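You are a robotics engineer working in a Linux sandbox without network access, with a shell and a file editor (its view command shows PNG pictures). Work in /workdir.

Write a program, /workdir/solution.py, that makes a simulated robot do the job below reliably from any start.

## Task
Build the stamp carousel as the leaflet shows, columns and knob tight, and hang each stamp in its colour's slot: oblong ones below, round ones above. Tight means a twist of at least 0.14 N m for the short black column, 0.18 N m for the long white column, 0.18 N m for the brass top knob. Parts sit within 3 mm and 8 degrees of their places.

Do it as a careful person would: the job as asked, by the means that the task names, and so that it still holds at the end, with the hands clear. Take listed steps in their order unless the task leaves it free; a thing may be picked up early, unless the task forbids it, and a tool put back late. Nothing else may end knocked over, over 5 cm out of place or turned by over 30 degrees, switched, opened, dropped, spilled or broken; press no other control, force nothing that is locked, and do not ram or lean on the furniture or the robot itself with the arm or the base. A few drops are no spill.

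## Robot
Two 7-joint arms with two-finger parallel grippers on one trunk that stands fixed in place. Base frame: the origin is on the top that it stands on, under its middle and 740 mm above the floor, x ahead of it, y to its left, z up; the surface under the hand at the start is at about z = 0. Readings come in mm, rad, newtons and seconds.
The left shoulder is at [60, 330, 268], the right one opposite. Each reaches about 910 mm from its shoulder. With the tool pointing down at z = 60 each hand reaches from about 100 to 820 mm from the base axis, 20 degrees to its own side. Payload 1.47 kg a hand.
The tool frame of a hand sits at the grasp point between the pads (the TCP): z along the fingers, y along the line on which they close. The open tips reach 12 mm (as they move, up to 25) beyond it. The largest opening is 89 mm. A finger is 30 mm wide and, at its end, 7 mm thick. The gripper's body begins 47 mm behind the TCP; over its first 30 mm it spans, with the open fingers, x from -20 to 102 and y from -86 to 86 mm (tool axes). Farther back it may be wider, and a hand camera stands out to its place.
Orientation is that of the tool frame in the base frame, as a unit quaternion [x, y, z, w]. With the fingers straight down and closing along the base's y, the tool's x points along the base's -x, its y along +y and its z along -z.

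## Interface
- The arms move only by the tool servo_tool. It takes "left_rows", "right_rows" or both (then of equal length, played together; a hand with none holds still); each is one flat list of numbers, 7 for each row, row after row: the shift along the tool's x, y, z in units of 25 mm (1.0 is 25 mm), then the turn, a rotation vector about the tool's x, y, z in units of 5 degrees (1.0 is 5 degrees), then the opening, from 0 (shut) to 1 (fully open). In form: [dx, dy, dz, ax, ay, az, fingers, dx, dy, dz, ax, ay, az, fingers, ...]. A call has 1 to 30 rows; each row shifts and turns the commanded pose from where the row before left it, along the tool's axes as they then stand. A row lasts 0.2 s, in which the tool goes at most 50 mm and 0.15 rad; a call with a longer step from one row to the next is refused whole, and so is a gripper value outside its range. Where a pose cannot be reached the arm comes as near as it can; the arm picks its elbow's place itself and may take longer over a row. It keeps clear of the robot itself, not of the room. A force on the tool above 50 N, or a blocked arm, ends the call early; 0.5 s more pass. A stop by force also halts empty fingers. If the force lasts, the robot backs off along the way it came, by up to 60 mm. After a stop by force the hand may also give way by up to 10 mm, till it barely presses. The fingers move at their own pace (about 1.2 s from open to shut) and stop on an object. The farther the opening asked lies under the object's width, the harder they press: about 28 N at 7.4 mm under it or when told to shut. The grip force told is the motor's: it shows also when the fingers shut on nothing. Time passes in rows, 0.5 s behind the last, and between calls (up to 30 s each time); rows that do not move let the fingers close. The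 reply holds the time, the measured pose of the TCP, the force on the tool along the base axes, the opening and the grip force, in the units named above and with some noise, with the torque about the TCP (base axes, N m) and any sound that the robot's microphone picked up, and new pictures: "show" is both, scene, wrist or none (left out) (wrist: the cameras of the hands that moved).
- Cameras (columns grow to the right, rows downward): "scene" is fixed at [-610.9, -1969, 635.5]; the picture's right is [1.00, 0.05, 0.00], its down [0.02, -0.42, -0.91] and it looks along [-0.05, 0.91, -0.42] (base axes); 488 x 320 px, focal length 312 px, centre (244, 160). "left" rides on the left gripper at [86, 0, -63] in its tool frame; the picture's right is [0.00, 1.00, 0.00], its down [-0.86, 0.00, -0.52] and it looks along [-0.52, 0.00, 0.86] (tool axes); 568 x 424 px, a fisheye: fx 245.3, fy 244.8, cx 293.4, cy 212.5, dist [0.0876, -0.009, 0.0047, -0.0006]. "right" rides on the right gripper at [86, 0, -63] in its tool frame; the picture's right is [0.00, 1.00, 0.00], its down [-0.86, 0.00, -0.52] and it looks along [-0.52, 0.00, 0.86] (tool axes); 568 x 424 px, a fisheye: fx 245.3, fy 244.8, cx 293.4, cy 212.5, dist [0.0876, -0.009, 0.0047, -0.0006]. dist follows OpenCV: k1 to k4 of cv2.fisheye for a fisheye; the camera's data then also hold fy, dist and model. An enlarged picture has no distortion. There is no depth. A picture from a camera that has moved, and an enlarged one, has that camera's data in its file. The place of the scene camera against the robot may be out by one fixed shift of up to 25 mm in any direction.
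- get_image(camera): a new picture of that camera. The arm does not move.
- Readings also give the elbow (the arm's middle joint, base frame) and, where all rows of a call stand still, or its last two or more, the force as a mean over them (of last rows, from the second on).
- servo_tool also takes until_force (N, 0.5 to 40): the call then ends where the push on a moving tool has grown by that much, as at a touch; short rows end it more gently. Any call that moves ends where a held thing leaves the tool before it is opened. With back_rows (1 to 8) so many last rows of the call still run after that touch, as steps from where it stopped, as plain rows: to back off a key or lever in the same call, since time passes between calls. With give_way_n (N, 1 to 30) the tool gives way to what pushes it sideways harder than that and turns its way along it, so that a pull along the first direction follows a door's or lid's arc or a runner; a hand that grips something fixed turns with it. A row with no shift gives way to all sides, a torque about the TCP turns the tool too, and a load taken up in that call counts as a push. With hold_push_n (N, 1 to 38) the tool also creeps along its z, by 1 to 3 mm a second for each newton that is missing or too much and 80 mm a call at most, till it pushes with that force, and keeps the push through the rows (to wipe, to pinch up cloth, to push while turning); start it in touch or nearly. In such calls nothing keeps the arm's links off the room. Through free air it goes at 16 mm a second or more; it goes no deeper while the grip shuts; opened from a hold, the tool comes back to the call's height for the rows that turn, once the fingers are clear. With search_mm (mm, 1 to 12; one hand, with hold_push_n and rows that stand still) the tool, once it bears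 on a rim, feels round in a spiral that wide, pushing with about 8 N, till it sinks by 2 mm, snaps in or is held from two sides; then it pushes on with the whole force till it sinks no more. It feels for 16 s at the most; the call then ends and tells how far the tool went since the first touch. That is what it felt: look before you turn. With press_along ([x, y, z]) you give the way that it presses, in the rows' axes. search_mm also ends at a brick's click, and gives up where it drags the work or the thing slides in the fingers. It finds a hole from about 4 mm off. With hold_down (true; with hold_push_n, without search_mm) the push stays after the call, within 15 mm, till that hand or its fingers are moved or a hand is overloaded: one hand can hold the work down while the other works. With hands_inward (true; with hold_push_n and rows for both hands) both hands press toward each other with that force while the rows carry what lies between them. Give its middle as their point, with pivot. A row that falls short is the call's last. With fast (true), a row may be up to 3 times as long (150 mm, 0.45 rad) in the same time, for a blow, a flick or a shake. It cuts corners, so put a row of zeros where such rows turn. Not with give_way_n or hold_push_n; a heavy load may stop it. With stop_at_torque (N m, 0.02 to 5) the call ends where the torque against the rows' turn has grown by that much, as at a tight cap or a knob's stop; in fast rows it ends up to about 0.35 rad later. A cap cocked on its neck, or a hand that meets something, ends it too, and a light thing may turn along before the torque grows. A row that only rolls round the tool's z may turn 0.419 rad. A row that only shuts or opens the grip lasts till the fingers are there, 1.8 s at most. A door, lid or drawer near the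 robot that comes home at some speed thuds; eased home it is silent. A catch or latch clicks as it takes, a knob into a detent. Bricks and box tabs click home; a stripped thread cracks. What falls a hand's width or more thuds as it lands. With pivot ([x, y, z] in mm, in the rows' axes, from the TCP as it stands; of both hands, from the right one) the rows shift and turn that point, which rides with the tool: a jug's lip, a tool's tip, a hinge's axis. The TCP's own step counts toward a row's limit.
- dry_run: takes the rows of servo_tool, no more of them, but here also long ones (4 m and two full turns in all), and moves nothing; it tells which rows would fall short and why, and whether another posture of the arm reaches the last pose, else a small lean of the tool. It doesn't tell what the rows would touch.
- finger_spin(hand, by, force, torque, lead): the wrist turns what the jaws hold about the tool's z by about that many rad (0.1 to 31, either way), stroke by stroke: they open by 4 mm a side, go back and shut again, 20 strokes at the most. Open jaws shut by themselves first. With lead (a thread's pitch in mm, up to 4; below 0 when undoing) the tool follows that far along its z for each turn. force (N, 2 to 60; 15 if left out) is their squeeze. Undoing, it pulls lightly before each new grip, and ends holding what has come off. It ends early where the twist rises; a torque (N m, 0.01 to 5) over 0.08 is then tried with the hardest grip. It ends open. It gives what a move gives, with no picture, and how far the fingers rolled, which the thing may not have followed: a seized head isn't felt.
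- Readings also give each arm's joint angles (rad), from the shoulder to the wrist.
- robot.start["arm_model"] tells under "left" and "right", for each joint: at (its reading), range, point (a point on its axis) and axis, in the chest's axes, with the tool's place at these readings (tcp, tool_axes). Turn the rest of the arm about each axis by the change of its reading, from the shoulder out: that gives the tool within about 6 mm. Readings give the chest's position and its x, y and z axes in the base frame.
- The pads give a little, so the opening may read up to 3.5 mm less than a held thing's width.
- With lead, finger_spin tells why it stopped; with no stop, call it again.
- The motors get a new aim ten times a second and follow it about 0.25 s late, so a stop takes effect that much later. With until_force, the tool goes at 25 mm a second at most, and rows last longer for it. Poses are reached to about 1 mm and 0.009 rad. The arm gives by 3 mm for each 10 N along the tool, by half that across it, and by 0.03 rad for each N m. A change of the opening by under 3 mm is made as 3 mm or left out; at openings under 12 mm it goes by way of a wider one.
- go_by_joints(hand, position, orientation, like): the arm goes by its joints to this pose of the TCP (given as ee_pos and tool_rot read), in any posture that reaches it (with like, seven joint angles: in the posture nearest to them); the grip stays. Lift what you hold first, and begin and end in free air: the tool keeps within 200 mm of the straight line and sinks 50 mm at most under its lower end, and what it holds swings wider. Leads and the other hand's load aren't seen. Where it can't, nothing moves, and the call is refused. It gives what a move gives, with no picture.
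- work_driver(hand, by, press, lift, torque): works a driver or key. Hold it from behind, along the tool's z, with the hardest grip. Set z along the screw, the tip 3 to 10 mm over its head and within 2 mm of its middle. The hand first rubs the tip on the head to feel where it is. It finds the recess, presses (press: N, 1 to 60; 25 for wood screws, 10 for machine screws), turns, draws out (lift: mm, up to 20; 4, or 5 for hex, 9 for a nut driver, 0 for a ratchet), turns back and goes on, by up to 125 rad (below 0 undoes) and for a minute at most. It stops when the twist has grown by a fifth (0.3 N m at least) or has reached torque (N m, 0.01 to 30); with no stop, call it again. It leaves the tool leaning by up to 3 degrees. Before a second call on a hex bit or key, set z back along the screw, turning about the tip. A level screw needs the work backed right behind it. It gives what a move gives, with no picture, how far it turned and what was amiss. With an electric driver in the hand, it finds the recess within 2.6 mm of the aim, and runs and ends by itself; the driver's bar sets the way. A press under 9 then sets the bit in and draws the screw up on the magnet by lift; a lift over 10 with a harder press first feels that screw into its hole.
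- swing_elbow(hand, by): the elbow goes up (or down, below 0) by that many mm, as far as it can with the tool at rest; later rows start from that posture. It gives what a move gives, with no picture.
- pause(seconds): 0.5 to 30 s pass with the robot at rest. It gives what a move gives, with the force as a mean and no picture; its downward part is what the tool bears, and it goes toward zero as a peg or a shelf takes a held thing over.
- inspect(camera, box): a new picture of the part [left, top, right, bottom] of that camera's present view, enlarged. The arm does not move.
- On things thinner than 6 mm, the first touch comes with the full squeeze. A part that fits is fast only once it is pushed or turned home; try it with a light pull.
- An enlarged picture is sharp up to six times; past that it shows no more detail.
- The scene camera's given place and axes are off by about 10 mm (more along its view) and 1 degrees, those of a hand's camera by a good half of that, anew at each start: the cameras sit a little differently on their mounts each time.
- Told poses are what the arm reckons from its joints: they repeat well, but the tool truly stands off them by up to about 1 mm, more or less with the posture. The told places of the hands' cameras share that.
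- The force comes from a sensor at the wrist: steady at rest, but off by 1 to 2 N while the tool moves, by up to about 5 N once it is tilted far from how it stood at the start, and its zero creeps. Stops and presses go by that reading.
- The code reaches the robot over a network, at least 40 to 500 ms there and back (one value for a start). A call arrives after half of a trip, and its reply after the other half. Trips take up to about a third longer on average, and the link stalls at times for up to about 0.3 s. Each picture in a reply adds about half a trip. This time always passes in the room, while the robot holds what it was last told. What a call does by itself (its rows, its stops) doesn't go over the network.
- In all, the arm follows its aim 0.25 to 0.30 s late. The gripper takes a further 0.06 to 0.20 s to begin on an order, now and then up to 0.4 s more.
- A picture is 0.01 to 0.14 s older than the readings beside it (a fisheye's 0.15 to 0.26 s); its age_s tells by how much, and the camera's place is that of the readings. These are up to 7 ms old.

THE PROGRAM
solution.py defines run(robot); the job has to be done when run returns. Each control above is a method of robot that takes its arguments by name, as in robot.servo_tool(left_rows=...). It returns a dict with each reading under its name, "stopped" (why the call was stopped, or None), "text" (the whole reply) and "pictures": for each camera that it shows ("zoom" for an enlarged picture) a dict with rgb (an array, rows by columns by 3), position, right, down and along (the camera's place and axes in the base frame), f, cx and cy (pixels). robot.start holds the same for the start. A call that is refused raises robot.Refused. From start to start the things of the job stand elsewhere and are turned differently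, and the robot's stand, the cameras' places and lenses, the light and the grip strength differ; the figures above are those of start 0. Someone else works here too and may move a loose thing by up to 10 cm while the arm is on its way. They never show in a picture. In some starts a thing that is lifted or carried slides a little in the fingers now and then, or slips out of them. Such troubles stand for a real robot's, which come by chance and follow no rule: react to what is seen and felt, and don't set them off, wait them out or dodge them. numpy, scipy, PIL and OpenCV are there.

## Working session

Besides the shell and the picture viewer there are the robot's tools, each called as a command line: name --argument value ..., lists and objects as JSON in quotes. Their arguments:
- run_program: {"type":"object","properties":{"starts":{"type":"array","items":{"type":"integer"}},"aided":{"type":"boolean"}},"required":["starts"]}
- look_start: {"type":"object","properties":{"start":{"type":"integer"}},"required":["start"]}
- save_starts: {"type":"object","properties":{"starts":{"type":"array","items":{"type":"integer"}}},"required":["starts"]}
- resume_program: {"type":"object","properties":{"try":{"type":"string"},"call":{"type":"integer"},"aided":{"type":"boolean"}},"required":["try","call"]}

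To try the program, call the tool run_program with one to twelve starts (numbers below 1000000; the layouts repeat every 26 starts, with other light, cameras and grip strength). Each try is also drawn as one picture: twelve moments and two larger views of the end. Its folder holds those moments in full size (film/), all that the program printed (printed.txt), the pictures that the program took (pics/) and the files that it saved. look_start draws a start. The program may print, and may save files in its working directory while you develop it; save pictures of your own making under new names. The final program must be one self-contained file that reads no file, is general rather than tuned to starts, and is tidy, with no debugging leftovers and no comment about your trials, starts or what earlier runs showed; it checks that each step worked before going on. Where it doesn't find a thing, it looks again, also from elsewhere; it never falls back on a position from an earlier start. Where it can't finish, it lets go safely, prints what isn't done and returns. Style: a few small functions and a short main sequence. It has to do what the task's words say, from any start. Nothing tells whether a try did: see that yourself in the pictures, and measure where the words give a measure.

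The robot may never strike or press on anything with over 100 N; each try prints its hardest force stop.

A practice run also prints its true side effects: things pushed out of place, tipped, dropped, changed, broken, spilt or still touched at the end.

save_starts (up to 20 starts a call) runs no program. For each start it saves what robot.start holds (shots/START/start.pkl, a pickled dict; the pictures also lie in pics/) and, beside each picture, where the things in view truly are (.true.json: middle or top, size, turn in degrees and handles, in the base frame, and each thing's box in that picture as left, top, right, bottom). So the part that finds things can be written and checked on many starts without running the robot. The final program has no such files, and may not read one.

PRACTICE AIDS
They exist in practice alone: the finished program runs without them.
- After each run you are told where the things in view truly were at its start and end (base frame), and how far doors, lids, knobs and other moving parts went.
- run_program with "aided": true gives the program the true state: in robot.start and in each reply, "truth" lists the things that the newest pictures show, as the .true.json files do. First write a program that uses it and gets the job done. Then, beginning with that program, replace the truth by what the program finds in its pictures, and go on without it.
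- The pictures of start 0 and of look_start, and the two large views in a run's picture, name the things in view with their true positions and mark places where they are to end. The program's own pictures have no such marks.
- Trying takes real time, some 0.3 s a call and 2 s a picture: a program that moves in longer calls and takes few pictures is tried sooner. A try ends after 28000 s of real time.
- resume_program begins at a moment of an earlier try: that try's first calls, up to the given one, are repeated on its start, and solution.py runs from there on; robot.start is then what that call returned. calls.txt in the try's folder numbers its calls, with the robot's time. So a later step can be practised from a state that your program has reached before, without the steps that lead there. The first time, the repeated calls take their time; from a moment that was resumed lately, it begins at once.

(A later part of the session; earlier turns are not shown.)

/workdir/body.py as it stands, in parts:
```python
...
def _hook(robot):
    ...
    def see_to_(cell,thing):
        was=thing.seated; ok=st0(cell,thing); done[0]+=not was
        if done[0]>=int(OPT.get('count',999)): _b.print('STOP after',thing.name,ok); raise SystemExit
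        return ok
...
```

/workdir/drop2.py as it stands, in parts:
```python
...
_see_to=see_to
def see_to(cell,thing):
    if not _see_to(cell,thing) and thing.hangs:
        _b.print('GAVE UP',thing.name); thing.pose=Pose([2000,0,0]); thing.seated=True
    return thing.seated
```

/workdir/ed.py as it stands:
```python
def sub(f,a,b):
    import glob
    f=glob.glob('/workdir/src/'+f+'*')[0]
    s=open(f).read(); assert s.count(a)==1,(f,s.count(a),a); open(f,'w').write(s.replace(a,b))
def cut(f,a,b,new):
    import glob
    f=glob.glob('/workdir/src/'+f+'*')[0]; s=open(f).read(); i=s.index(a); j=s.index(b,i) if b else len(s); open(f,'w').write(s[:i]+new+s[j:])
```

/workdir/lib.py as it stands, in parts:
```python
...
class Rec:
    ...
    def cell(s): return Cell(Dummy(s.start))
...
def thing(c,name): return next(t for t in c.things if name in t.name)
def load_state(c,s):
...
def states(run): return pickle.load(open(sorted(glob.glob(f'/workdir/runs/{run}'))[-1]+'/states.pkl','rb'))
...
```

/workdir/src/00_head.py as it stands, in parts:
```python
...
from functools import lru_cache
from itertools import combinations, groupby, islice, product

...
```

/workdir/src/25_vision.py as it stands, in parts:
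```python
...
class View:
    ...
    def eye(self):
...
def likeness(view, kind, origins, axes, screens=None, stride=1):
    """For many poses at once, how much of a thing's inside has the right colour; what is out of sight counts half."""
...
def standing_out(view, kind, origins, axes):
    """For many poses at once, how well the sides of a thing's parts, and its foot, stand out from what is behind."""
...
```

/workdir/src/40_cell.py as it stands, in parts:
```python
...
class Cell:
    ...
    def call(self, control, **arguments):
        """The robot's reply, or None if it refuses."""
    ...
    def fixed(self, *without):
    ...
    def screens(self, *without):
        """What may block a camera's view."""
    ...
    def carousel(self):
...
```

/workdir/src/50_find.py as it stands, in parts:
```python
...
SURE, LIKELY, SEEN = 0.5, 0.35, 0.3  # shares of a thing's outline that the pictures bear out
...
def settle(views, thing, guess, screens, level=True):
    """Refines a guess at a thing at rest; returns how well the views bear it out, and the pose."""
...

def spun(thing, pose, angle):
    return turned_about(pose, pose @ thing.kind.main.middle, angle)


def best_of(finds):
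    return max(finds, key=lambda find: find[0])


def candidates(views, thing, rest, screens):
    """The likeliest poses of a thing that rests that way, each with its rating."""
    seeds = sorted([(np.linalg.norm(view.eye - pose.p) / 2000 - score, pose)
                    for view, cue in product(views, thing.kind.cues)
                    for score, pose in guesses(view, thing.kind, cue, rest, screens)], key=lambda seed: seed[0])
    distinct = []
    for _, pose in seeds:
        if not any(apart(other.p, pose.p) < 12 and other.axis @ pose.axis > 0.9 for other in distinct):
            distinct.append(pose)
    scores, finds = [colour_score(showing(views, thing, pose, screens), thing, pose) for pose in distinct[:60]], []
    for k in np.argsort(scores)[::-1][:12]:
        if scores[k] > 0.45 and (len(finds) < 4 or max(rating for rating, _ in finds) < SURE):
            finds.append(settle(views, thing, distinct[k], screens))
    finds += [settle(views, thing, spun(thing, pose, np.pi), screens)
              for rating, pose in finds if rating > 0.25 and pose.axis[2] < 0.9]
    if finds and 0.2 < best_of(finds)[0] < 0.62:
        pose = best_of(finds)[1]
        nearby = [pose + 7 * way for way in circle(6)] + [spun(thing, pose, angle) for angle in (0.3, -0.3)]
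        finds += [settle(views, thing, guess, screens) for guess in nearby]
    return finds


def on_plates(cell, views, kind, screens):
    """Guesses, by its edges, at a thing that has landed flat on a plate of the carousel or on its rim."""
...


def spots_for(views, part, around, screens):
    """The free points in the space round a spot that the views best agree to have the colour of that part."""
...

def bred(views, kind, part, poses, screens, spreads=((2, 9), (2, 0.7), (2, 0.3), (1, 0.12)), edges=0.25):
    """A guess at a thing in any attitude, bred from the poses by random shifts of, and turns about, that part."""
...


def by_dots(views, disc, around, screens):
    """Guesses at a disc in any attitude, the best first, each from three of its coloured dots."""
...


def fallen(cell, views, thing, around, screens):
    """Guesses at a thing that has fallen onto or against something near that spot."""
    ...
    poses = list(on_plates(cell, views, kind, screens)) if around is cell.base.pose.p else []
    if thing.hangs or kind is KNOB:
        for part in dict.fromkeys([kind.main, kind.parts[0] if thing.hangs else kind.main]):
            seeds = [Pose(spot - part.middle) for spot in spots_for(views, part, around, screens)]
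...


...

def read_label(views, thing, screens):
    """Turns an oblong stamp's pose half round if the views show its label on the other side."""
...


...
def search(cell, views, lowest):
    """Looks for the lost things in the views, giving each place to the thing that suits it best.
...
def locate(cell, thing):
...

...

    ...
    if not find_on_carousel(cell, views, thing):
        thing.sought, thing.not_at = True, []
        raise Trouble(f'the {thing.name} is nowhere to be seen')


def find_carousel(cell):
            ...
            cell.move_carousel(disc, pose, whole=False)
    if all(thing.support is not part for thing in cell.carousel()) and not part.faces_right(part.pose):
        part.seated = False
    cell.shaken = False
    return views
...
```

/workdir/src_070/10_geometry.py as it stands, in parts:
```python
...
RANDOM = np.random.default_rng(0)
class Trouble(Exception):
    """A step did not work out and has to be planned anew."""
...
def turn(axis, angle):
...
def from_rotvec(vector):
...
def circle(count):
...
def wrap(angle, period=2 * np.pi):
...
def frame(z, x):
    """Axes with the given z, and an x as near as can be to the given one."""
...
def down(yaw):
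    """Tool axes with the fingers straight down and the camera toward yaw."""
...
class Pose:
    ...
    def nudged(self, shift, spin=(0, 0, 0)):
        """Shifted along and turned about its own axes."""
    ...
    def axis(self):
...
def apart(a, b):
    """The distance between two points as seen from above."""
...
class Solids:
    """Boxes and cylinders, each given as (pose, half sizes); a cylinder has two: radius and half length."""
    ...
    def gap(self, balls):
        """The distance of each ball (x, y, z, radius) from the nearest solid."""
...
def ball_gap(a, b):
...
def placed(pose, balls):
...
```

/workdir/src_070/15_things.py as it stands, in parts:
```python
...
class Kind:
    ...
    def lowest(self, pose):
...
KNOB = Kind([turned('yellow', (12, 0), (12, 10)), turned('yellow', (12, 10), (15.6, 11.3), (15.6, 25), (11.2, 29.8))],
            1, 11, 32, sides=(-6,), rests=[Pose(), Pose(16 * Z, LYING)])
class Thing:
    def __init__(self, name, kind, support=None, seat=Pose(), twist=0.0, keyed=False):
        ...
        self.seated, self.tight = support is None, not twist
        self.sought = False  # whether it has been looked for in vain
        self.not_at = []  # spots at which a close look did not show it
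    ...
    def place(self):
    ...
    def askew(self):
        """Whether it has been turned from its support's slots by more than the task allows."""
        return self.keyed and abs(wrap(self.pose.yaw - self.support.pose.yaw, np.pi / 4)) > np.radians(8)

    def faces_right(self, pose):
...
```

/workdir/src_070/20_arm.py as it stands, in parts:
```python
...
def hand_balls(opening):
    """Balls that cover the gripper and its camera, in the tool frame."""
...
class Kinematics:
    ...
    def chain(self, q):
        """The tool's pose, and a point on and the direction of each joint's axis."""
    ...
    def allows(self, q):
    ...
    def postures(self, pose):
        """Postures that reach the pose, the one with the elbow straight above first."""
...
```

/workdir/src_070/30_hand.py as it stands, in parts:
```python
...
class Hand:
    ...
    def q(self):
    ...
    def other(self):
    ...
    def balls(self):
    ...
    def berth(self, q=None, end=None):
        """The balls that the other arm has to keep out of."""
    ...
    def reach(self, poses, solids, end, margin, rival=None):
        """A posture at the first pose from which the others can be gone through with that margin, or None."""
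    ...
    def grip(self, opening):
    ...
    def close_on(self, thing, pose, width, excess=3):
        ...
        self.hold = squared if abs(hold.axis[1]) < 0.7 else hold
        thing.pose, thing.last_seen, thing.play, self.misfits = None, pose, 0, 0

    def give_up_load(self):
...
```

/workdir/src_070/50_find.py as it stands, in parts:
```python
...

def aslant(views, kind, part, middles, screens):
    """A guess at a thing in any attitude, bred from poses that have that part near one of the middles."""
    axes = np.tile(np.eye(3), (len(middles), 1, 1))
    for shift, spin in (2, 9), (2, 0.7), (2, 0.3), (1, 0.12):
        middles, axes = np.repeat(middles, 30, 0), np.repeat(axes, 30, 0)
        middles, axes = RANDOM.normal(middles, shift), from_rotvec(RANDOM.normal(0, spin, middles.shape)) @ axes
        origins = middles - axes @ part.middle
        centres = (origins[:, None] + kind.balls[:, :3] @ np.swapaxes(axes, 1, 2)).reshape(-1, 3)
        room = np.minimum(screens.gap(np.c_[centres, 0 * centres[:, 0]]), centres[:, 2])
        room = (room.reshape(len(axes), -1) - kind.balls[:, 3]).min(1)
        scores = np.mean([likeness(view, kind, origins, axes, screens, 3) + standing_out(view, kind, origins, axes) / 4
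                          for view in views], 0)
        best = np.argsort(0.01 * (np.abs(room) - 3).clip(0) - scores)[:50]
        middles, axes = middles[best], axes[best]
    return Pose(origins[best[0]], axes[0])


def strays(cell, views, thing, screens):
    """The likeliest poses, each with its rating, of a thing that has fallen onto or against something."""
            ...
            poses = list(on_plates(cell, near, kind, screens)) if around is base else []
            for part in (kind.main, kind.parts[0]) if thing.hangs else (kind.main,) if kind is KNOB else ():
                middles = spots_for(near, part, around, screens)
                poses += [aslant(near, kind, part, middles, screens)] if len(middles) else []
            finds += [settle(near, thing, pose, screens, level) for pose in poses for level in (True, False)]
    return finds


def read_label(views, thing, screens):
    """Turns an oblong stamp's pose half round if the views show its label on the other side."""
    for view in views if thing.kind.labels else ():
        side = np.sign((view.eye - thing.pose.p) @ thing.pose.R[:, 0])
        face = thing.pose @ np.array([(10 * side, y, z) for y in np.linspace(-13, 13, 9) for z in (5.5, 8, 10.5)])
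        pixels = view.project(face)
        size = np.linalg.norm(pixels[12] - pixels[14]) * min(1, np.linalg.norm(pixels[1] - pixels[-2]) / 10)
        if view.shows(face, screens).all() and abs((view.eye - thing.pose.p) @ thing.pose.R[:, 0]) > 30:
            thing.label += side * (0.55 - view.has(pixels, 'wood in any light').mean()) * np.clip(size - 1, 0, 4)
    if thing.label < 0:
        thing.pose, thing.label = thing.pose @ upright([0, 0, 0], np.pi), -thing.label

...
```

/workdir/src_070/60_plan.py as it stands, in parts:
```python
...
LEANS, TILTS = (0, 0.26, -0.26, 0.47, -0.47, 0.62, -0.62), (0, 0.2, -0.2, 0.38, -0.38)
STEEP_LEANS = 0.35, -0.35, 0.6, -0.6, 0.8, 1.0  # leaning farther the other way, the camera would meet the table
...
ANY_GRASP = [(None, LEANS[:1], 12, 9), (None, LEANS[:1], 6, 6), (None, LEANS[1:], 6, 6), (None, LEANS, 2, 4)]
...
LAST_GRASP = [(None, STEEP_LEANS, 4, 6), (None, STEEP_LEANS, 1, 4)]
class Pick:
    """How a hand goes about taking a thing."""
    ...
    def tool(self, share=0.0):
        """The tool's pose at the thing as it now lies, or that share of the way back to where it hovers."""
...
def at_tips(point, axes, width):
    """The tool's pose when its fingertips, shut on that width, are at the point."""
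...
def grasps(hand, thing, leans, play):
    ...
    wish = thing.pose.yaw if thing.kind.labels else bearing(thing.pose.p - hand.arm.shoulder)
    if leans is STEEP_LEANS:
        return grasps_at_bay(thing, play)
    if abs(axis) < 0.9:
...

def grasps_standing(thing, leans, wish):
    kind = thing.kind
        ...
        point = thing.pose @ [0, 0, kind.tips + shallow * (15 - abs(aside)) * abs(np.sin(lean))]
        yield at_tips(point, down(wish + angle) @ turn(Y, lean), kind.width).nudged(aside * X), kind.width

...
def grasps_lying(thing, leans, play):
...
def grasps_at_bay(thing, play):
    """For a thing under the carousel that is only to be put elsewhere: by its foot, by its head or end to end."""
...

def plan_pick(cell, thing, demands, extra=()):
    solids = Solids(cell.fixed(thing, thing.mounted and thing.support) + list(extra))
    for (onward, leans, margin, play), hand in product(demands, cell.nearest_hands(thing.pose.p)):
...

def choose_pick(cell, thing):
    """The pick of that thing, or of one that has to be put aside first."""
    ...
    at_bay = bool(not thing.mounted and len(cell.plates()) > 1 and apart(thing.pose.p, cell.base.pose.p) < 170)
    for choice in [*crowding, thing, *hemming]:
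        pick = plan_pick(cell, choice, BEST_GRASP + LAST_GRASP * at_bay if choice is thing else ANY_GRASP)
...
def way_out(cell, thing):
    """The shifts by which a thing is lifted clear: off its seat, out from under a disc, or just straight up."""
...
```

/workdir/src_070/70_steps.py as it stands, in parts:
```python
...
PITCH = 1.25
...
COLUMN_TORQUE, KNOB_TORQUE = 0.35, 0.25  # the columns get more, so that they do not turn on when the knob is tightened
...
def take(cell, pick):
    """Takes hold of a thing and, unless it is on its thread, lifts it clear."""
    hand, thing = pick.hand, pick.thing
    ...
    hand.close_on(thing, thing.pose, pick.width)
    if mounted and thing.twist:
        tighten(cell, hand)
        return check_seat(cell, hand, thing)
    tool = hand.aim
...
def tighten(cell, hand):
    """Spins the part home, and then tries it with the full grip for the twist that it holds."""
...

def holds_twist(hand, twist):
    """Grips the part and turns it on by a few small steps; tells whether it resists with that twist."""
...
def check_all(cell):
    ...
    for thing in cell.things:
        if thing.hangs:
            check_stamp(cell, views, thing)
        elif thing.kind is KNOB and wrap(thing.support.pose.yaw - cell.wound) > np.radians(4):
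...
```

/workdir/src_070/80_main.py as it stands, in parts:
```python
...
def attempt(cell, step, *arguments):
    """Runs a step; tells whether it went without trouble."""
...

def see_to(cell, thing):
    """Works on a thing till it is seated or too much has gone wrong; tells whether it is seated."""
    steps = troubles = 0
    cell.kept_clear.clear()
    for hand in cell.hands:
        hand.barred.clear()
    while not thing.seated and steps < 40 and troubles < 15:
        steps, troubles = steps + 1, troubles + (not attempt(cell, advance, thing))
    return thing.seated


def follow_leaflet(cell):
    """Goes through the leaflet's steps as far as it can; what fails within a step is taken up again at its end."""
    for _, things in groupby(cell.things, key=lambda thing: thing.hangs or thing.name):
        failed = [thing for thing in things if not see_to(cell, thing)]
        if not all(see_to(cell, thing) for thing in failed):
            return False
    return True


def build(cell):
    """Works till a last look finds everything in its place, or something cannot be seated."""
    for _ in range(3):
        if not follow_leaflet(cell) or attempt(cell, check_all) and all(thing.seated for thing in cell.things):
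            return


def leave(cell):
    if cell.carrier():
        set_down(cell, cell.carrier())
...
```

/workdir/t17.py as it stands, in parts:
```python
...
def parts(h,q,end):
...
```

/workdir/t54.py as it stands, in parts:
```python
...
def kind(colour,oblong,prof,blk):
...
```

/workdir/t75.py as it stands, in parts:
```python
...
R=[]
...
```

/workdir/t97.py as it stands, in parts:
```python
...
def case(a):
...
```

```bash
cd /workdir && cp src/25_vision.py v/25_foot.py && cp src/50_find.py v/50_bred.py && cp src_070/25_vision.py src/25_vision.py && cat > e.py <<'E'
from ed import *
cut('50','def spun(','def best_of(','''def spun(thing, pose, angle):
    """The pose after a turn about the middle of the thing's main part; a leaning thing keeps its slope."""
    about, middle = Z if abs(pose.axis[2]) > 0.9 else frame(pose.axis, Z)[:, 0], pose @ thing.kind.main.middle
    return Pose(middle, turn(about, angle)) @ (pose - middle)


''')
cut('50','def candidates(','def candidates(','''def polished(views, thing, finds, screens, level=True):
    """The finds, with those that come of turning the lying ones end for end and of nudging a doubtful best one."""
    finds = finds + [settle(views, thing, spun(thing, pose, np.pi), screens, level)
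                     for rating, pose in finds if rating > 0.25 and pose.axis[2] < 0.9]
    if finds and 0.2 < best_of(finds)[0] < 0.62:
        pose = best_of(finds)[1]
        nearby = [pose + 7 * way for way in circle(6)] + [spun(thing, pose, angle) for angle in (0.3, -0.3)]
        nearby += [] if level else [pose.nudged(shift * Z) for shift in (-20, 20)]
        finds += [settle(views, thing, guess, screens, level) for guess in nearby]
    return finds


''')
cut('50','    finds += [settle(views, thing, spun(thing, pose, np.pi), screens)\n','def on_plates(','''    return polished(views, thing, finds, screens)


''')
cut('50','def bred(','def by_dots(','''def aslant(views, kind, part, middles, screens):
    """A guess at a thing in any attitude, bred from poses that have that part near one of the middles."""
    axes = np.tile(np.eye(3), (len(middles), 1, 1))
    for shift, spin in (2, 9), (2, 0.7), (2, 0.3), (1, 0.12):
        middles, axes = np.repeat(middles, 30, 0), np.repeat(axes, 30, 0)
        middles, axes = RANDOM.normal(middles, shift), from_rotvec(RANDOM.normal(0, spin, middles.shape)) @ axes
        origins = middles - axes @ part.middle
        centres = (origins[:, None] + kind.balls[:, :3] @ np.swapaxes(axes, 1, 2)).reshape(-1, 3)
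        room = np.minimum(screens.gap(np.c_[centres, 0 * centres[:, 0]]), centres[:, 2])
        room = (room.reshape(len(axes), -1) - kind.balls[:, 3]).min(1)
        scores = np.mean([likeness(view, kind, origins, axes, screens, 3) + standing_out(view, kind, origins, axes) / 4
                          for view in views], 0)
        best = np.argsort(0.01 * (np.abs(room) - 3).clip(0) - scores)[:50]
        middles, axes = middles[best], axes[best]
    return Pose(origins[best[0]], axes[0])


''')
cut('50','    if thing.hangs or kind is KNOB:\n','def read_label(','''    for part in (kind.main, kind.parts[0]) if thing.hangs else (kind.main,) if kind is KNOB else ():
        middles = spots_for(views, part, around, screens)
        poses += [aslant(views, kind, part, middles, screens)] if len(middles) else []
    return poses


def strays(cell, views, thing, screens):
    """The likeliest poses, each with its rating, of a thing that has dropped near the carousel or where it was last."""
    base, last, finds = cell.base.pose.p, thing.last_seen.p, []
    for around in [base, last] if apart(base, last) > 130 else [base]:
        near = [view for view in views if apart(view.eye, around) < 320 and view.eye[2] < 350][-14:]
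        poses = fallen(cell, near, thing, around, screens) if len(near) > 2 else []
        found = [settle(near, thing, pose, screens, level) for pose in poses for level in (True, False)]
        finds += polished(near, thing, found, screens, level=False)
    return finds


''')
E
PYTHONPATH=. python3 e.py; C="069_start40:269:4 069_start40:269:10 069_start40:269:16 050_start98:95:4 047_start94:114:10 069_start33:85:4 050_start97:88:4 049_start93:1023:10 069_start29:242:4 069_start33:870:4"; (python3 t109.py $C > v/o2.txt & python3 t109.py 048_start87:305:17 069_start35:458:10 069_start35:458:10 069_start35:458:14 069_start35:949:10 > v/o4.txt; wait); cat v/o2.txt; echo; cat v/o4.txt
```

```text
069_start40:269:4 long white column 4 [320.0, -71.0, 95.0] 99 GOOD 1 0.65 [319. -72.  94.] 99 | gap -8 BAD 0.31 [321. -57.  97.] 101 | gap -8 2s
069_start40:269:10 long white column 10 [320.0, -71.0, 95.0] 99 GOOD 2 0.64 [319. -72.  94.] 99 | gap -8 BAD 0.35 [321. -58.  97.] 99 | gap -7 4s
069_start40:269:16 long white column 16 [320.0, -71.0, 95.0] 99 GOOD 1 0.63 [319. -72.  94.] 99 | gap -8 BAD 0.35 [322. -52.  98.] 96 | gap -5 5s
050_start98:95:4 short black column 4 [325.0, 170.0, 28.0] 102 GOOD 5 0.63 [326. 169.  26.] 102 | gap 3 BAD 0.52 [324. 146.  31.] 78 | gap 2 2s
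047_start94:114:10 short black column 10 [350.0, 28.0, 58.0] 4 GOOD 12 0.52 [350.  29.  56.] 4 | gap 4 BAD 0.30 [344.  -6.  20.] 80 | gap -7 2s
069_start33:85:4 short black column 4 [326.0, -84.0, 15.0] 87 GOOD 2 0.35 [329. -82.  19.] 96 | gap -0 BAD 0.36 [331. -89.  19.] 101 | gap 3 2s
050_start97:88:4 short black column 4 [304.0, 95.0, 58.0] 4 GOOD 10 0.50 [305.  97.  56.] 4 | gap 4 BAD 0.37 [309. 100.  55.] 9 | gap 4 2s
049_start93:1023:10 black round stamp 10 [241.0, -29.0, 123.0] 0 GOOD 6 0.69 [239. -29. 122.] 0 | gap -0 BAD 0.28 [251. -30. 120.] 7 | gap -9 19s
069_start29:242:4 large disc 4 [322.0, 103.0, 110.0] 63 GOOD 14 0.55 [321. 103. 109.] 62 | gap 3 BAD 0.42 [317. 113. 104.] 118 | gap -5 7s
069_start33:870:4 blue round stamp 4 [204.0, 20.0, 12.0] 93 GOOD 4 0.76 [204.  18.  13.] 94 | gap 8 BAD 0.25 [236.  -2.  17.] 99 | gap -2 19s

048_start87:305:17 green round stamp 17 [394.0, 156.0, 123.0] 0 GOOD 11 0.57 [393. 155. 122.] 0 | gap -0 BAD 0.06 [352. 159.  99.] 94 | gap -21 12s
069_start35:458:10 blue oblong stamp 10 [363.0, 110.0, 104.0] 96 GOOD 9 0.38 [365. 109. 103.] 95 | gap 1 BAD 0.28 [359. 104. 104.] 97 | gap -6 21s
069_start35:458:10 blue oblong stamp 10 [363.0, 110.0, 104.0] 96 GOOD 0 - gap -8 BAD 0.26 [355.  96. 100.] 89 | gap -8 21s
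069_start35:458:14 blue oblong stamp 14 [363.0, 110.0, 104.0] 96 GOOD 14 0.50 [364. 108. 102.] 98 | gap -1 BAD 0.37 [378.  80.  85.] 35 | gap -6 41s
069_start35:949:10 green round stamp 10 [395.0, 152.0, 123.0] 0 GOOD 12 0.47 [396. 151. 123.] 1 | gap 1 BAD 0.13 [357. 147. 100.] 91 | gap -9 12s
```

```bash
cd /workdir && cat > e.py <<'E'
from ed import *
cut('50','def spun(','def best_of(','''def spun(thing, pose, angle, level):
    """The pose after a turn about the middle of the main part; unless it is level, a lying thing keeps its slope."""
    about, middle = Z if level or abs(pose.axis[2]) > 0.9 else frame(pose.axis, Z)[:, 0], pose @ thing.kind.main.middle
    return Pose(middle, turn(about, angle)) @ (pose - middle)


''')
sub('50',"spun(thing, pose, np.pi), screens, level)","spun(thing, pose, np.pi, level), screens, level)")
sub('50',"[spun(thing, pose, angle) for angle in (0.3, -0.3)]","[spun(thing, pose, angle, level) for angle in (0.3, -0.3)]")
sub('50','''    if all(thing.support is not part for thing in cell.carousel()) and not part.faces_right(part.pose):
        part.seated = False
''','''    riders = [thing for thing in cell.carousel() if thing.support is part]
    if not riders and not part.faces_right(part.pose):
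        part.seated = False
    elif len(riders) == 1 and riders[0].twist and part.askew:
        riders[0].seated = False
''')
sub('50',"        thing.sought, thing.not_at = True, []","        thing.sought, thing.not_at = thing.sought + 1, []")
sub('15',"self.sought = False  # whether it has been looked for in vain","self.sought = 0  # how often it has been looked for in vain")
sub('15','''        """Whether it has been turned from its support's slots by more than the task allows."""
        return self.keyed and abs(wrap(self.pose.yaw - self.support.pose.yaw, np.pi / 4)) > np.radians(8)''',
'''        """Whether it has been turned from its support's slots by about as much as the task allows, or more."""
        return self.keyed and abs(wrap(self.pose.yaw - self.support.pose.yaw, np.pi / 4)) > np.radians(7.2)''')
sub('30',"thing.pose, thing.last_seen, thing.play, self.misfits = None, pose, 0, 0","thing.pose, thing.last_seen, thing.seated, thing.play, self.misfits = None, pose, False, 0, 0")
sub('60','''    if leans is STEEP_LEANS:
''','''    if thing.kind.is_plate:
        return grasps_standing(thing, leans, wish, frame(thing.pose.axis, X))
    if leans is STEEP_LEANS:
''')
sub('60',"def grasps_standing(thing, leans, wish):","def grasps_standing(thing, leans, wish, slope=np.eye(3)):")
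sub('60',"at_tips(point, down(wish + angle) @ turn(Y, lean), kind.width)","at_tips(point, slope @ down(wish + angle) @ turn(Y, lean), kind.width)")
sub('60','''def plan_pick(cell, thing, demands, extra=()):
    solids = Solids(cell.fixed(thing, thing.mounted and thing.support) + list(extra))''','''def plan_pick(cell, thing, demands, extra=(), without=()):
    solids = Solids(cell.fixed(thing, thing.mounted and thing.support, *without) + list(extra))''')
sub('60','def choose_pick(','''def caging(cell, thing):
    """The few hung stamps, the farthest first, that have to come off again before a fallen thing can be taken."""
    hung = sorted([other for other in cell.carousel() if other.hangs and other is not thing],
                  key=lambda other: ball_gap(placed(other.pose, other.kind.balls), placed(thing.pose, thing.kind.balls)))
    for count in range(1, min(5, len(hung)) + 1):
        if plan_pick(cell, thing, [ANY_GRASP[-1], LAST_GRASP[-1]], without=hung[:count]):
            yield from reversed(hung[:count])
            return


def choose_pick(''')
sub('60',"for choice in [*crowding, thing, *hemming]:","for choice in chain(crowding, [thing], hemming, caging(cell, thing) if at_bay else []):")
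sub('00',"from itertools import combinations,","from itertools import chain, combinations,")
sub('70','''    """Takes hold of a thing and, unless it is on its thread, lifts it clear."""''','''    """Takes hold of a thing and lifts it clear, unless it is on its thread and only has to be tightened."""''')
sub('70','''    if mounted and thing.twist:
        tighten(cell, hand)
''','''    if mounted and thing.twist and thing.tight:
        unscrew(cell, hand)
    elif mounted and thing.twist:
        tighten(cell, hand)
''')
sub('70','def holds_twist(','''def unscrew(cell, hand):
    """Spins a part off its stud again."""
    thing, cell.shaken = hand.load, True
    for _ in range(5):
        cell.call('finger_spin', hand=hand.name, by=-31, force=15, torque=2 * COLUMN_TORQUE, lead=-PITCH)
        hand.aim, hand.opening, thing.tight = hand.pose, hand.width, False
        if hand.width < thing.kind.width + 3:
            return hand.grip(0)
    hand.give_up_load()
    raise Trouble(f'the {thing.name} does not come off')


def holds_twist(''')
sub('70',"        if thing.hangs:\n            check_stamp","        if thing.hangs and thing.seated:\n            check_stamp")
cut('80','def see_to(','def leave(','''def see_to(cell, thing):
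    """Works on a thing till it is seated or too much has gone wrong."""
    steps = troubles = 0
    cell.kept_clear.clear()
    for hand in cell.hands:
        hand.barred.clear()
    while not thing.seated and steps < 40 and troubles < 15 and thing.sought < 4:
        steps, troubles = steps + 1, troubles + (not attempt(cell, advance, thing))


def follow_leaflet(cell):
    """Goes through the leaflet's steps, each only once the one before is done; tells whether it got to the end."""
    for _, group in groupby(cell.things, key=lambda thing: thing.hangs or thing.name):
        things = list(group)
        for thing in things:
            see_to(cell, thing)
        if not all(thing.seated for thing in things):
            return False
    return True


def build(cell):
    """Takes up what is left again and again, till a last look finds everything in its place."""
    for _ in range(4):
        if follow_leaflet(cell) and attempt(cell, check_all) and all(thing.seated for thing in cell.things):
            return


''')
E
PYTHONPATH=. python3 e.py; awk 'length>120 {print FILENAME": "$0}' src/*.py
sed -i 's/was=thing.seated; ok=st0(cell,thing); done\[0\]+=not was/was=thing.seated; st0(cell,thing); ok=thing.seated; done[0]+=not was/' body.py
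sed -i 's/if not _see_to(cell,thing) and thing.hangs:/_see_to(cell,thing)\n    if not thing.seated and thing.hangs:/' drop2.py; grep -n "_see_to" drop.py off.py
cat > t110.py <<'E'
from lib import *
import sys
for a in sys.argv[1:]:
    run,n,name=a.split(':'); r=Rec(run); S=states(run); c=r.cell(); n=max(k for k in S if isinstance(k,int) and k<=int(n)); load_state(c,S[n]); t=thing(c,name); print(n,t.pose and t.pose.p)
    if not t.pose: continue
    for _ in range(4):
        t0=time.time(); p=choose_pick(c,t); print(p.thing.name,p.hand.name,p.width,p.opening,np.arccos(-p.tool().axis[2]).round(2),p.hold.p,p.hold.axis,round(time.time()-t0),flush=True)
        if p.thing is t: break
        p.thing.pose=Pose([2000,0,0]); p.thing.seated=False
E
grep -n "STATE" runs/069_start35/log.txt | sed -n 24,36p | tr '\n' ' '
```

```text
src/60_plan.py:                   key=lambda other: ball_gap(placed(other.pose, other.kind.balls), placed(thing.pose, thing.kind.balls)))
drop.py:28:_see_to=see_to
drop.py:30:    if not _see_to(cell,thing) and thing.hangs:
445:# STATE 380 455:# STATE 392 467:# STATE 402 485:# STATE 416 500:# STATE 429 517:# STATE 442 530:# STATE 453 540:# STATE 458 631:# STATE 500 635:# STATE 501 667:# STATE 513 671:# STATE 514 704:# STATE 526 
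```

```bash
cd /workdir && cat > e.py <<'E'
from ed import *
sub('60','''    hung = sorted([other for other in cell.carousel() if other.hangs and other is not thing],
                  key=lambda other: ball_gap(placed(other.pose, other.kind.balls), placed(thing.pose, thing.kind.balls)))
''','''    balls = placed(thing.pose, thing.kind.balls)
    hung = sorted([other for other in cell.carousel() if other.hangs],
                  key=lambda other: Solids(other.solids()).gap(balls).min())
''')
E
PYTHONPATH=. python3 e.py; sed -i 's/if not _see_to(cell,thing) and thing.hangs:/_see_to(cell,thing)\n    if not thing.seated and thing.hangs:/' drop.py; python3 t110.py 069_start35:500:"blue oblong" 069_start35:513:"blue oblong"; python3 - <<'E'
from t97 import *
for a in '069_start29:242:4','069_start40:269:4':
    c,t,vs,tr=case(a); search(c,vs,SURE); print(t.name,t.pose.p,t.pose.axis); t0=time.time()
    p=choose_pick(c,t); print(p.thing.name,p.hand.name,p.width,p.opening,np.arccos(-p.tool().axis[2]).round(2),p.hold.p,p.hold.axis,p.back,round(time.time()-t0),flush=True)
E
```

```text
500 [348.2 136.3 106.5]
large disc [318.4 108.5 105.4] [ 0.4 -0.8  0.5]
large disc left 31 49 1.09 [ 0.   0.  30.2] [-0. -0. -1.] 99.52169776706107 1
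long white column [324.  -23.5 102.3] [-0.1 -1.  -0.2]
long white column right 25.399461958756245 33 0.47 [66.7 -0.  43.4] [-1.  -0.  -0.3] 44.3636586421846 2Traceback (most recent call last):
  File "/workdir/t110.py", line 7, in <module>
    t0=time.time(); p=choose_pick(c,t); print(p.thing.name,p.hand.name,p.width,p.opening,np.arccos(-p.tool().axis[2]).round(2),p.hold.p,p.hold.axis,round(time.time()-t0),flush=True)
                      ~~~~~~~~~~~^^^^^
  File "<string>", line 1696, in choose_pick
lib.Trouble: no hand gets at the blue oblong stamp
```

```bash
cd /workdir && cat > t111.py <<'E'
from lib import *
r=Rec('069_start35'); S=states('069_start35'); c=r.cell(); load_state(c,S[500]); t=thing(c,'blue oblong'); b=c.base.pose.p
print(t.pose.p-b,t.pose.R.round(2).tolist(),t.kind.lowest(t.pose),t.pose@t.kind.main.middle-b)
hung=[o for o in c.carousel() if o.hangs]
for without in ([],hung):
  sol=Solids(c.fixed(t,*without))
  for name,G in (('lying',list(grasps_lying(t,LEANS,4))),('bay',list(grasps_at_bay(t,4)))):
    gaps=[min(sol.gap(placed(g.nudged([0,0,-k]),hand_balls(round(w+8)))).min() for k in(0,25,50)) for g,w in G]
    print(name,len(G),[(round(gaps[k]),round(G[k][1]),G[k][0].axis.round(1).tolist()) for k in np.argsort(gaps)[::-1][:5]])
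E
python3 t111.py
```

```text
[ 29.   26.5 106.5] [[0.31, -0.82, 0.48], [0.03, -0.5, -0.87], [0.95, 0.28, -0.13]] 88.1796535895329 [ 54.2 -19.   99.5]
lying 42 [(-11, 45, [-0.3, 0.5, -0.8]), (-11, 45, [-0.3, 0.5, -0.8]), (-13, 45, [0.3, -0.5, -0.8]), (-13, 45, [0.3, -0.5, -0.8]), (-13, 45, [-0.2, 0.4, -0.9])]
bay 36 [(-2, 65, [-0.5, -0.3, -0.8]), (-2, 65, [-0.5, -0.3, -0.8]), (-3, 65, [-0.6, -0.3, -0.7]), (-4, 65, [-0.3, -0.2, -0.9]), (-4, 65, [-0.3, -0.2, -0.9])]
lying 42 [(-11, 45, [-0.3, 0.5, -0.8]), (-11, 45, [-0.3, 0.5, -0.8]), (-13, 45, [0.3, -0.5, -0.8]), (-13, 45, [0.3, -0.5, -0.8]), (-13, 45, [-0.2, 0.4, -0.9])]
bay 36 [(6, 65, [-0.3, -0.2, -0.9]), (6, 65, [-0.5, -0.3, -0.8]), (6, 65, [-0.5, -0.3, -0.8]), (4, 65, [-0.6, -0.3, -0.7]), (4, 65, [-0.7, -0.4, -0.5])]
```

```bash
cd /workdir && cat >> t111.py <<'E'
for g,w in G:
    if min(sol.gap(placed(g.nudged([0,0,-k]),hand_balls(round(w+8)))).min() for k in(0,25,50))>1:
        for h in c.hands:
            p=Pick(h,t,g,w,4); way=[p.tool(1),p.tool(.5),g,*(g+s for s in way_out(c,t))]
            print(h.name,g.axis.round(1).tolist(),g.R[:,0].round(1).tolist(),[round(sol.gap(placed(x,hand_balls(p.opening))).min()) for x in way],[(q.round(1).tolist(),round(h.gap(q,sol,hand_balls(p.opening),h.other.berth(h.other.rest)))) for q in h.arm.postures(way[0])][:2],h.reach(way,sol,hand_balls(p.opening),1) is not None)
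print([o.name for o in caging(c,t)])
E
python3 t111.py | tail -n +6
```

```text
left [-0.3, -0.2, -0.9] [-0.8, -0.5, 0.3] [28, 15, 2, 21] [([0.4, -0.0, 0.0, 2.3, 0.3, 1.1, -2.4], 28), ([-0.1, -0.0, 0.5, 2.3, 0.3, 1.1, -2.4], 28)] True
right [-0.3, -0.2, -0.9] [-0.8, -0.5, 0.3] [28, 15, 2, 21] [([0.9, 0.6, 0.0, 1.4, 0.1, 1.5, -2.8], 28), ([0.5, 0.7, 0.5, 1.4, -0.1, 1.5, -2.6], 28)] True
left [-0.2, 0.3, -0.9] [-0.5, 0.8, 0.3] [31, 23, 3, 21] [([0.7, 0.1, 0.0, 2.0, -0.1, 1.3, 2.9], 31), ([0.3, 0.2, 0.5, 2.0, -0.2, 1.3, 2.9], 31)] True
right [-0.2, 0.3, -0.9] [-0.5, 0.8, 0.3] [31, 23, 3, 21] [([0.8, 0.2, 0.0, 2.1, 0.5, 0.8, -1.6], 31), ([0.3, 0.2, 0.5, 2.1, 0.3, 0.8, -1.5], 31)] True
left [-0.2, 0.3, -0.9] [0.5, -0.8, -0.3] [31, 23, 3, 21] [([0.7, 0.1, 0.0, 2.0, -0.1, 1.3, -0.3], 31), ([0.3, 0.2, 0.5, 2.0, -0.2, 1.3, -0.2], 31)] True
right [-0.2, 0.3, -0.9] [0.5, -0.8, -0.3] [31, 23, 3, 21] [([0.8, 0.2, 0.0, 2.1, 0.5, 0.8, 1.6], 31), ([0.3, 0.2, 0.5, 2.1, 0.3, 0.8, 1.6], 31)] True
left [-0.3, -0.2, -0.9] [0.8, 0.5, -0.3] [28, 21, 6, 21] [([0.4, -0.0, 0.0, 2.3, 0.3, 1.1, 0.8], 28), ([-0.1, -0.0, 0.5, 2.3, 0.3, 1.1, 0.8], 28)] True
right [-0.3, -0.2, -0.9] [0.8, 0.5, -0.3] [28, 21, 6, 21] [([0.9, 0.6, 0.0, 1.4, 0.1, 1.5, 0.4], 28), ([0.5, 0.7, 0.5, 1.4, -0.1, 1.5, 0.5], 28)] True
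left [-0.5, -0.3, -0.8] [-0.7, -0.4, 0.6] [37, 22, 6, 25] [([0.3, 0.1, 0.0, 2.1, 0.4, 1.3, -2.5], 37), ([-0.2, 0.2, 0.5, 2.1, 0.4, 1.3, -2.5], 38)] True
right [-0.5, -0.3, -0.8] [-0.7, -0.4, 0.6] [37, 22, 6, 25] [([0.8, 1.0, 0.0, 0.8, 0.2, 1.9, -2.8], 37), ([0.6, 1.0, 0.5, 0.8, -0.1, 1.9, -2.6], 37)] True
left [-0.3, 0.5, -0.8] [-0.4, 0.7, 0.6] [37, 20, 3, 23] [([0.8, 0.4, 0.0, 1.8, -0.2, 1.6, 2.9], 37), ([1.2, 0.4, -0.5, 1.8, -0.0, 1.6, 2.8], 37)] True
right [-0.3, 0.5, -0.8] [-0.4, 0.7, 0.6] [37, 20, 3, 23] [([0.7, 0.2, 0.0, 2.1, 0.8, 0.9, -1.9], 37), ([0.2, 0.2, 0.5, 2.1, 0.7, 0.8, -1.9], 37)] True
left [-0.3, 0.5, -0.8] [0.4, -0.7, -0.6] [37, 20, 3, 23] [([0.8, 0.4, 0.0, 1.8, -0.2, 1.6, -0.2], 37), ([0.3, 0.4, 0.5, 1.8, -0.3, 1.6, -0.1], 37)] True
right [-0.3, 0.5, -0.8] [0.4, -0.7, -0.6] [37, 20, 3, 23] [([0.7, 0.2, 0.0, 2.1, 0.8, 0.9, 1.2], 37), ([0.2, 0.2, 0.5, 2.1, 0.7, 0.8, 1.3], 37)] True
left [-0.5, -0.3, -0.8] [0.7, 0.4, -0.6] [37, 22, 6, 25] [([0.3, 0.1, 0.0, 2.1, 0.4, 1.3, 0.6], 37), ([-0.2, 0.2, 0.5, 2.1, 0.4, 1.3, 0.7], 38)] True
right [-0.5, -0.3, -0.8] [0.7, 0.4, -0.6] [37, 22, 6, 25] [([0.8, 1.0, 0.0, 0.8, 0.2, 1.9, 0.4], 37), ([0.6, 1.0, 0.5, 0.8, -0.1, 1.9, 0.5], 37)] True
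left [-0.6, -0.3, -0.7] [-0.6, -0.3, 0.7] [31, 18, 4, 27] [([0.2, 0.3, 0.0, 2.0, 0.5, 1.5, -2.6], 30), ([-0.2, 0.3, 0.5, 2.0, 0.4, 1.4, -2.5], 30)] True
right [-0.6, -0.3, -0.7] [-0.6, -0.3, 0.7] [31, 18, 4, 27] [] False
left [-0.3, 0.6, -0.7] [-0.3, 0.6, 0.7] [30, 17, 3, 26] [([0.8, 0.6, 0.0, 1.5, -0.2, 1.8, 2.9], 30), ([1.2, 0.7, -0.5, 1.5, 0.0, 1.8, 2.7], 30)] True
right [-0.3, 0.6, -0.7] [-0.3, 0.6, 0.7] [30, 17, 3, 26] [([0.6, 0.2, 0.0, 2.1, 1.0, 1.0, -2.2], 30), ([0.1, 0.3, 0.5, 2.1, 0.9, 0.9, -2.1], 30)] True
left [-0.7, -0.4, -0.5] [-0.5, -0.3, 0.8] [24, 14, 4, 28] [([0.2, 0.5, 0.0, 1.9, 0.6, 1.7, -2.7], -17), ([-0.3, 0.5, 0.5, 1.9, 0.4, 1.6, -2.5], -17)] False
right [-0.7, -0.4, -0.5] [-0.5, -0.3, 0.8] [24, 14, 4, 28] [] False
left [-0.4, 0.7, -0.5] [-0.3, 0.5, 0.8] [23, 13, 3, 28] [([0.8, 0.8, 0.0, 1.2, -0.2, 2.0, 2.9], 23), ([1.1, 0.9, -0.5, 1.3, 0.0, 2.0, 2.7], 23)] True
right [-0.4, 0.7, -0.5] [-0.3, 0.5, 0.8] [23, 13, 3, 28] [([0.5, 0.3, 0.0, 2.1, 1.2, 1.2, -2.4], 23), ([0.0, 0.4, 0.5, 2.1, 1.0, 1.0, -2.3], 23)] True
['yellow oblong stamp']
```

```bash
cd /workdir && head -3 t111.py > t112.py && cat >> t112.py <<'E'
hung=[o for o in c.carousel() if o.hangs]; balls=placed(t.pose,t.kind.balls)
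for o in hung:
    t0=time.time(); print(o.name,round(Solids(o.solids()).gap(balls).min()),[bool(plan_pick(c,o,d)) for d in(ANY_GRASP,[(None,LEANS,0,3)],[(None,LEANS,-2,3)],LAST_GRASP)],'enables',bool(plan_pick(c,t,[ANY_GRASP[-1],LAST_GRASP[-1]],without=[o])),round(time.time()-t0))
rest=[o for o in hung if 'yellow' not in o.name]
print(bool(plan_pick(c,t,[ANY_GRASP[-1],LAST_GRASP[-1]],without=rest)),[bool(plan_pick(c,t,[(None,STEEP_LEANS,m,3)])) for m in(0,-1,-2,-3)])
E
python3 t112.py
```

```text
[ 29.   26.5 106.5] [[0.31, -0.82, 0.48], [0.03, -0.5, -0.87], [0.95, 0.28, -0.13]] 88.1796535895329 [ 54.2 -19.   99.5]
red oblong stamp 56 [True, True, True, True] enables False 0
orange oblong stamp 11 [True, True, True, False] enables True 0
yellow oblong stamp 4 [False, True, True, False] enables True 1
green oblong stamp 8 [True, True, True, True] enables False 0
teal oblong stamp 45 [True, True, True, True] enables False 0
True [False, False, True, True]
```

```bash
cd /workdir && cat > e.py <<'E'
from ed import *
cut('60','def caging(','def choose_pick(','''def caging(cell, thing):
    """Hung stamps whose coming off again, with that of the nearer ones, would let a hand get at a fallen thing."""
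    balls = placed(thing.pose, thing.kind.balls)
    hung = sorted([other for other in cell.carousel() if other.hangs and plan_pick(cell, other, ANY_GRASP)],
                  key=lambda other: Solids(other.solids()).gap(balls).min())
    for k, stamp in enumerate(hung):
        if plan_pick(cell, thing, [ANY_GRASP[-1], LAST_GRASP[-1]], without=hung[:k + 1]):
            yield stamp


''')
E
PYTHONPATH=. python3 e.py;  python3 t110.py 069_start35:500:"blue oblong" 069_start35:513:"blue oblong"; python3 bx.py multi=069_start35:458,069_start29:242,069_start40:269 count=2
```

```text
500 [348.2 136.3 106.5]
orange oblong stamp left 22 34 0.0 [ 0.  0. 69.] [ 0.  0. -1.] 1
blue oblong stamp left 64.59459460439479 77 0.35 [ -0.4 -32.6  10.3] [0.  1.  0.1] 0
513 [348.3 136.2 105.7]
orange oblong stamp left 22 34 0.0 [ 0.  0. 69.] [ 0.  0. -1.] 1
blue oblong stamp left 64.44069133378684 76 0.35 [ -0.4 -32.7  10.9] [0.  1.  0.1] 0
```

resume_program --try "069_start29" --call 242

```text
start 29: the program ran to its end; ended at 835 s after 134 calls; force stops 0; side effects: none; picture: runs/071_start29/film.png
truly, at the start (base frame, mm): large slotted disc middle [280.0, 373.0, 8.0], turned 74.0 degrees; red oblong stamp middle [361.0, -93.0, 33.0], turned -75.0 degrees; orange oblong stamp middle [268.0, -167.0, 33.0], turned 162.0 degrees; yellow oblong stamp middle [319.0, -413.0, 33.0], turned 85.0 degrees; green oblong stamp middle [340.0, -312.0, 33.0], turned 104.0 degrees; teal oblong stamp middle [493.0, 58.0, 33.0], turned 85.0 degrees; blue oblong stamp middle [442.0, 8.0, 33.0], turned -5.0 degrees; purple oblong stamp middle [112.0, -54.0, 33.0], turned 121.0 degrees; black oblong stamp middle [363.0, -209.0, 33.0], turned -56.0 degrees; small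 slotted disc middle [482.0, 594.0, 8.0], turned -73.0 degrees; red round stamp middle [458.0, -341.0, 33.0], turned -102.0 degrees; white round stamp middle [504.0, -135.0, 33.0], turned -171.0 degrees; green round stamp middle [294.0, -102.0, 33.0], turned -175.0 degrees; yellow round stamp middle [295.0, -21.0, 33.0], turned -68.0 degrees; blue round stamp middle [163.0, 152.0, 33.0], turned -87.0 degrees; black round stamp middle [118.0, 84.0, 33.0], turned 179.0 degrees
truly, at the end (base frame, mm): large slotted disc middle [317.0, 113.0, 94.0], turned -91.0 degrees; red oblong stamp middle [355.0, -95.0, 33.0], turned -66.0 degrees; orange oblong stamp middle [268.0, -167.0, 33.0], turned 162.0 degrees; yellow oblong stamp middle [319.0, -413.0, 33.0], turned 85.0 degrees; green oblong stamp middle [340.0, -312.0, 33.0], turned 104.0 degrees; teal oblong stamp middle [493.0, 58.0, 33.0], turned 85.0 degrees; blue oblong stamp middle [450.0, -6.0, 33.0], turned 30.0 degrees; purple oblong stamp middle [112.0, -54.0, 33.0], turned 121.0 degrees; black oblong stamp middle [363.0, -209.0, 33.0], turned -56.0 degrees; small slotted disc middle [482.0, 594.0, 8.0], turned -73.0 degrees; red round stamp middle [458.0, -341.0, 33.0], turned -102.0 degrees; white round stamp middle [504.0, -135.0, 33.0], turned -171.0 degrees; green round stamp middle [294.0, -102.0, 33.0], turned -175.0 degrees; yellow round stamp middle [218.0, -64.0, 33.0], turned -61.0 degrees; blue round stamp middle [163.0, 152.0, 33.0], turned -87.0 degrees; black round stamp middle [118.0, 84.0, 33.0], turned 179.0 degrees
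[78] fingers touched something on their way to the long white column.
[83] long white column is not where it was.
STOP after long white column True
```

resume_program --try "069_start40" --call 269

```text
start 40: the program ran to its end; ended at 991 s after 189 calls; force stops 0; side effects: none; picture: runs/072_start40/film.png
truly, at the start (base frame, mm): large slotted disc middle [224.0, 395.0, 8.0], turned 90.0 degrees; red oblong stamp middle [90.0, -438.0, 33.0], turned -9.0 degrees; orange oblong stamp middle [386.0, -164.0, 33.0], turned -76.0 degrees; yellow oblong stamp middle [329.0, -126.0, 33.0], turned 0.0 degrees; green oblong stamp middle [320.0, 127.0, 33.0], turned 110.0 degrees; teal oblong stamp middle [95.0, -21.0, 33.0], turned -34.0 degrees; blue oblong stamp middle [224.0, -365.0, 33.0], turned -115.0 degrees; purple oblong stamp middle [469.0, -168.0, 33.0], turned -151.0 degrees; black oblong stamp middle [531.0, -321.0, 33.0], turned 76.0 degrees; small slotted disc middle [577.0, 378.0, 8.0], turned 146.0 degrees; red round stamp middle [439.0, -386.0, 33.0], turned -90.0 degrees; white round stamp middle [205.0, -293.0, 33.0], turned 47.0 degrees; green round stamp middle [310.0, -356.0, 33.0], turned 99.0 degrees; yellow round stamp middle [116.0, -104.0, 33.0], turned -124.0 degrees; blue round stamp middle [367.0, -379.0, 33.0], turned -11.0 degrees; black round stamp middle [291.0, -241.0, 33.0], turned -164.0 degrees
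truly, at the end (base frame, mm): large slotted disc middle [318.0, 13.0, 94.0], turned -89.0 degrees; red oblong stamp middle [320.0, -62.0, 79.0], turned 1.0 degrees; orange oblong stamp middle [386.0, -164.0, 33.0], turned -76.0 degrees; yellow oblong stamp middle [396.0, 165.0, 11.0], turned 30.0 degrees; green oblong stamp middle [317.0, 236.0, 33.0], turned 70.0 degrees; teal oblong stamp middle [95.0, -21.0, 33.0], turned -34.0 degrees; blue oblong stamp middle [224.0, -365.0, 33.0], turned -115.0 degrees; purple oblong stamp middle [469.0, -168.0, 33.0], turned -151.0 degrees; black oblong stamp middle [531.0, -321.0, 33.0], turned 76.0 degrees; small slotted disc middle [577.0, 378.0, 8.0], turned 146.0 degrees; white round stamp middle [205.0, -293.0, 33.0], turned 47.0 degrees; green round stamp middle [310.0, -356.0, 33.0], turned 99.0 degrees; yellow round stamp middle [116.0, -104.0, 33.0], turned -124.0 degrees; black round stamp middle [291.0, -241.0, 33.0], turned -164.0 degrees; short black column middle [318.0, 12.0, 67.0], turned 152.0 degrees; long white column middle [318.0, 12.0, 151.0], turned -146.0 degrees
truly, parts that move: first tall cupboard door turns from 0 (shut) to 90 (open) degrees: 0 at the start, 0 to 0 on the way, 0 at the end
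[38] long white column is not where it was.
[67] long white column does not go into its place.
[92] long white column does not go into its place.
STOP after red oblong stamp True
```

resume_program --try "069_start35" --call 458

```text
start 35: the program ran to its end; ended at 1294 s after 166 calls; force stops 0; side effects: none; picture: runs/073_start35/film.png
truly, at the start (base frame, mm): large slotted disc middle [245.0, 420.0, 8.0], turned 171.0 degrees; red oblong stamp middle [428.0, -188.0, 33.0], turned 158.0 degrees; orange oblong stamp middle [261.0, -17.0, 33.0], turned 31.0 degrees; yellow oblong stamp middle [477.0, -19.0, 33.0], turned -142.0 degrees; green oblong stamp middle [347.0, -148.0, 33.0], turned -97.0 degrees; teal oblong stamp middle [421.0, 254.0, 33.0], turned 168.0 degrees; blue oblong stamp middle [448.0, 195.0, 33.0], turned 87.0 degrees; purple oblong stamp middle [257.0, -148.0, 33.0], turned 85.0 degrees; black oblong stamp middle [180.0, -43.0, 33.0], turned 24.0 degrees; small slotted disc middle [514.0, 449.0, 8.0], turned -140.0 degrees; red round stamp middle [271.0, -221.0, 33.0], turned -20.0 degrees; white round stamp middle [487.0, -222.0, 33.0], turned -121.0 degrees; green round stamp middle [319.0, 2.0, 33.0], turned 18.0 degrees; yellow round stamp middle [201.0, -337.0, 33.0], turned 146.0 degrees; blue round stamp middle [326.0, -78.0, 33.0], turned -116.0 degrees; black round stamp middle [64.0, -129.0, 33.0], turned 92.0 degrees
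truly, at the end (base frame, mm): large slotted disc middle [319.0, 111.0, 94.0], turned -91.0 degrees; red oblong stamp middle [317.0, 37.0, 79.0], turned -2.0 degrees; orange oblong stamp middle [344.0, -163.0, 33.0], turned 57.0 degrees; teal oblong stamp middle [321.0, 188.0, 79.0], turned 177.0 degrees; blue oblong stamp middle [267.0, 167.0, 79.0], turned -120.0 degrees; purple oblong stamp middle [245.0, 114.0, 79.0], turned -91.0 degrees; black oblong stamp middle [180.0, -43.0, 33.0], turned 24.0 degrees; small slotted disc middle [514.0, 449.0, 8.0], turned -140.0 degrees; red round stamp middle [271.0, -221.0, 33.0], turned -20.0 degrees; white round stamp middle [487.0, -222.0, 33.0], turned -121.0 degrees; green round stamp middle [443.0, -113.0, 33.0], turned 20.0 degrees; yellow round stamp middle [201.0, -337.0, 33.0], turned 146.0 degrees; blue round stamp middle [326.0, -78.0, 33.0], turned -116.0 degrees; black round stamp middle [64.0, -129.0, 33.0], turned 92.0 degrees; long white column middle [318.0, 112.0, 151.0], turned 14.0 degrees; brass top knob middle [416.0, -16.0, 15.0], turned 125.0 degrees
[86] fingers touched something on their way to the blue oblong stamp.
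STOP after purple oblong stamp True
```

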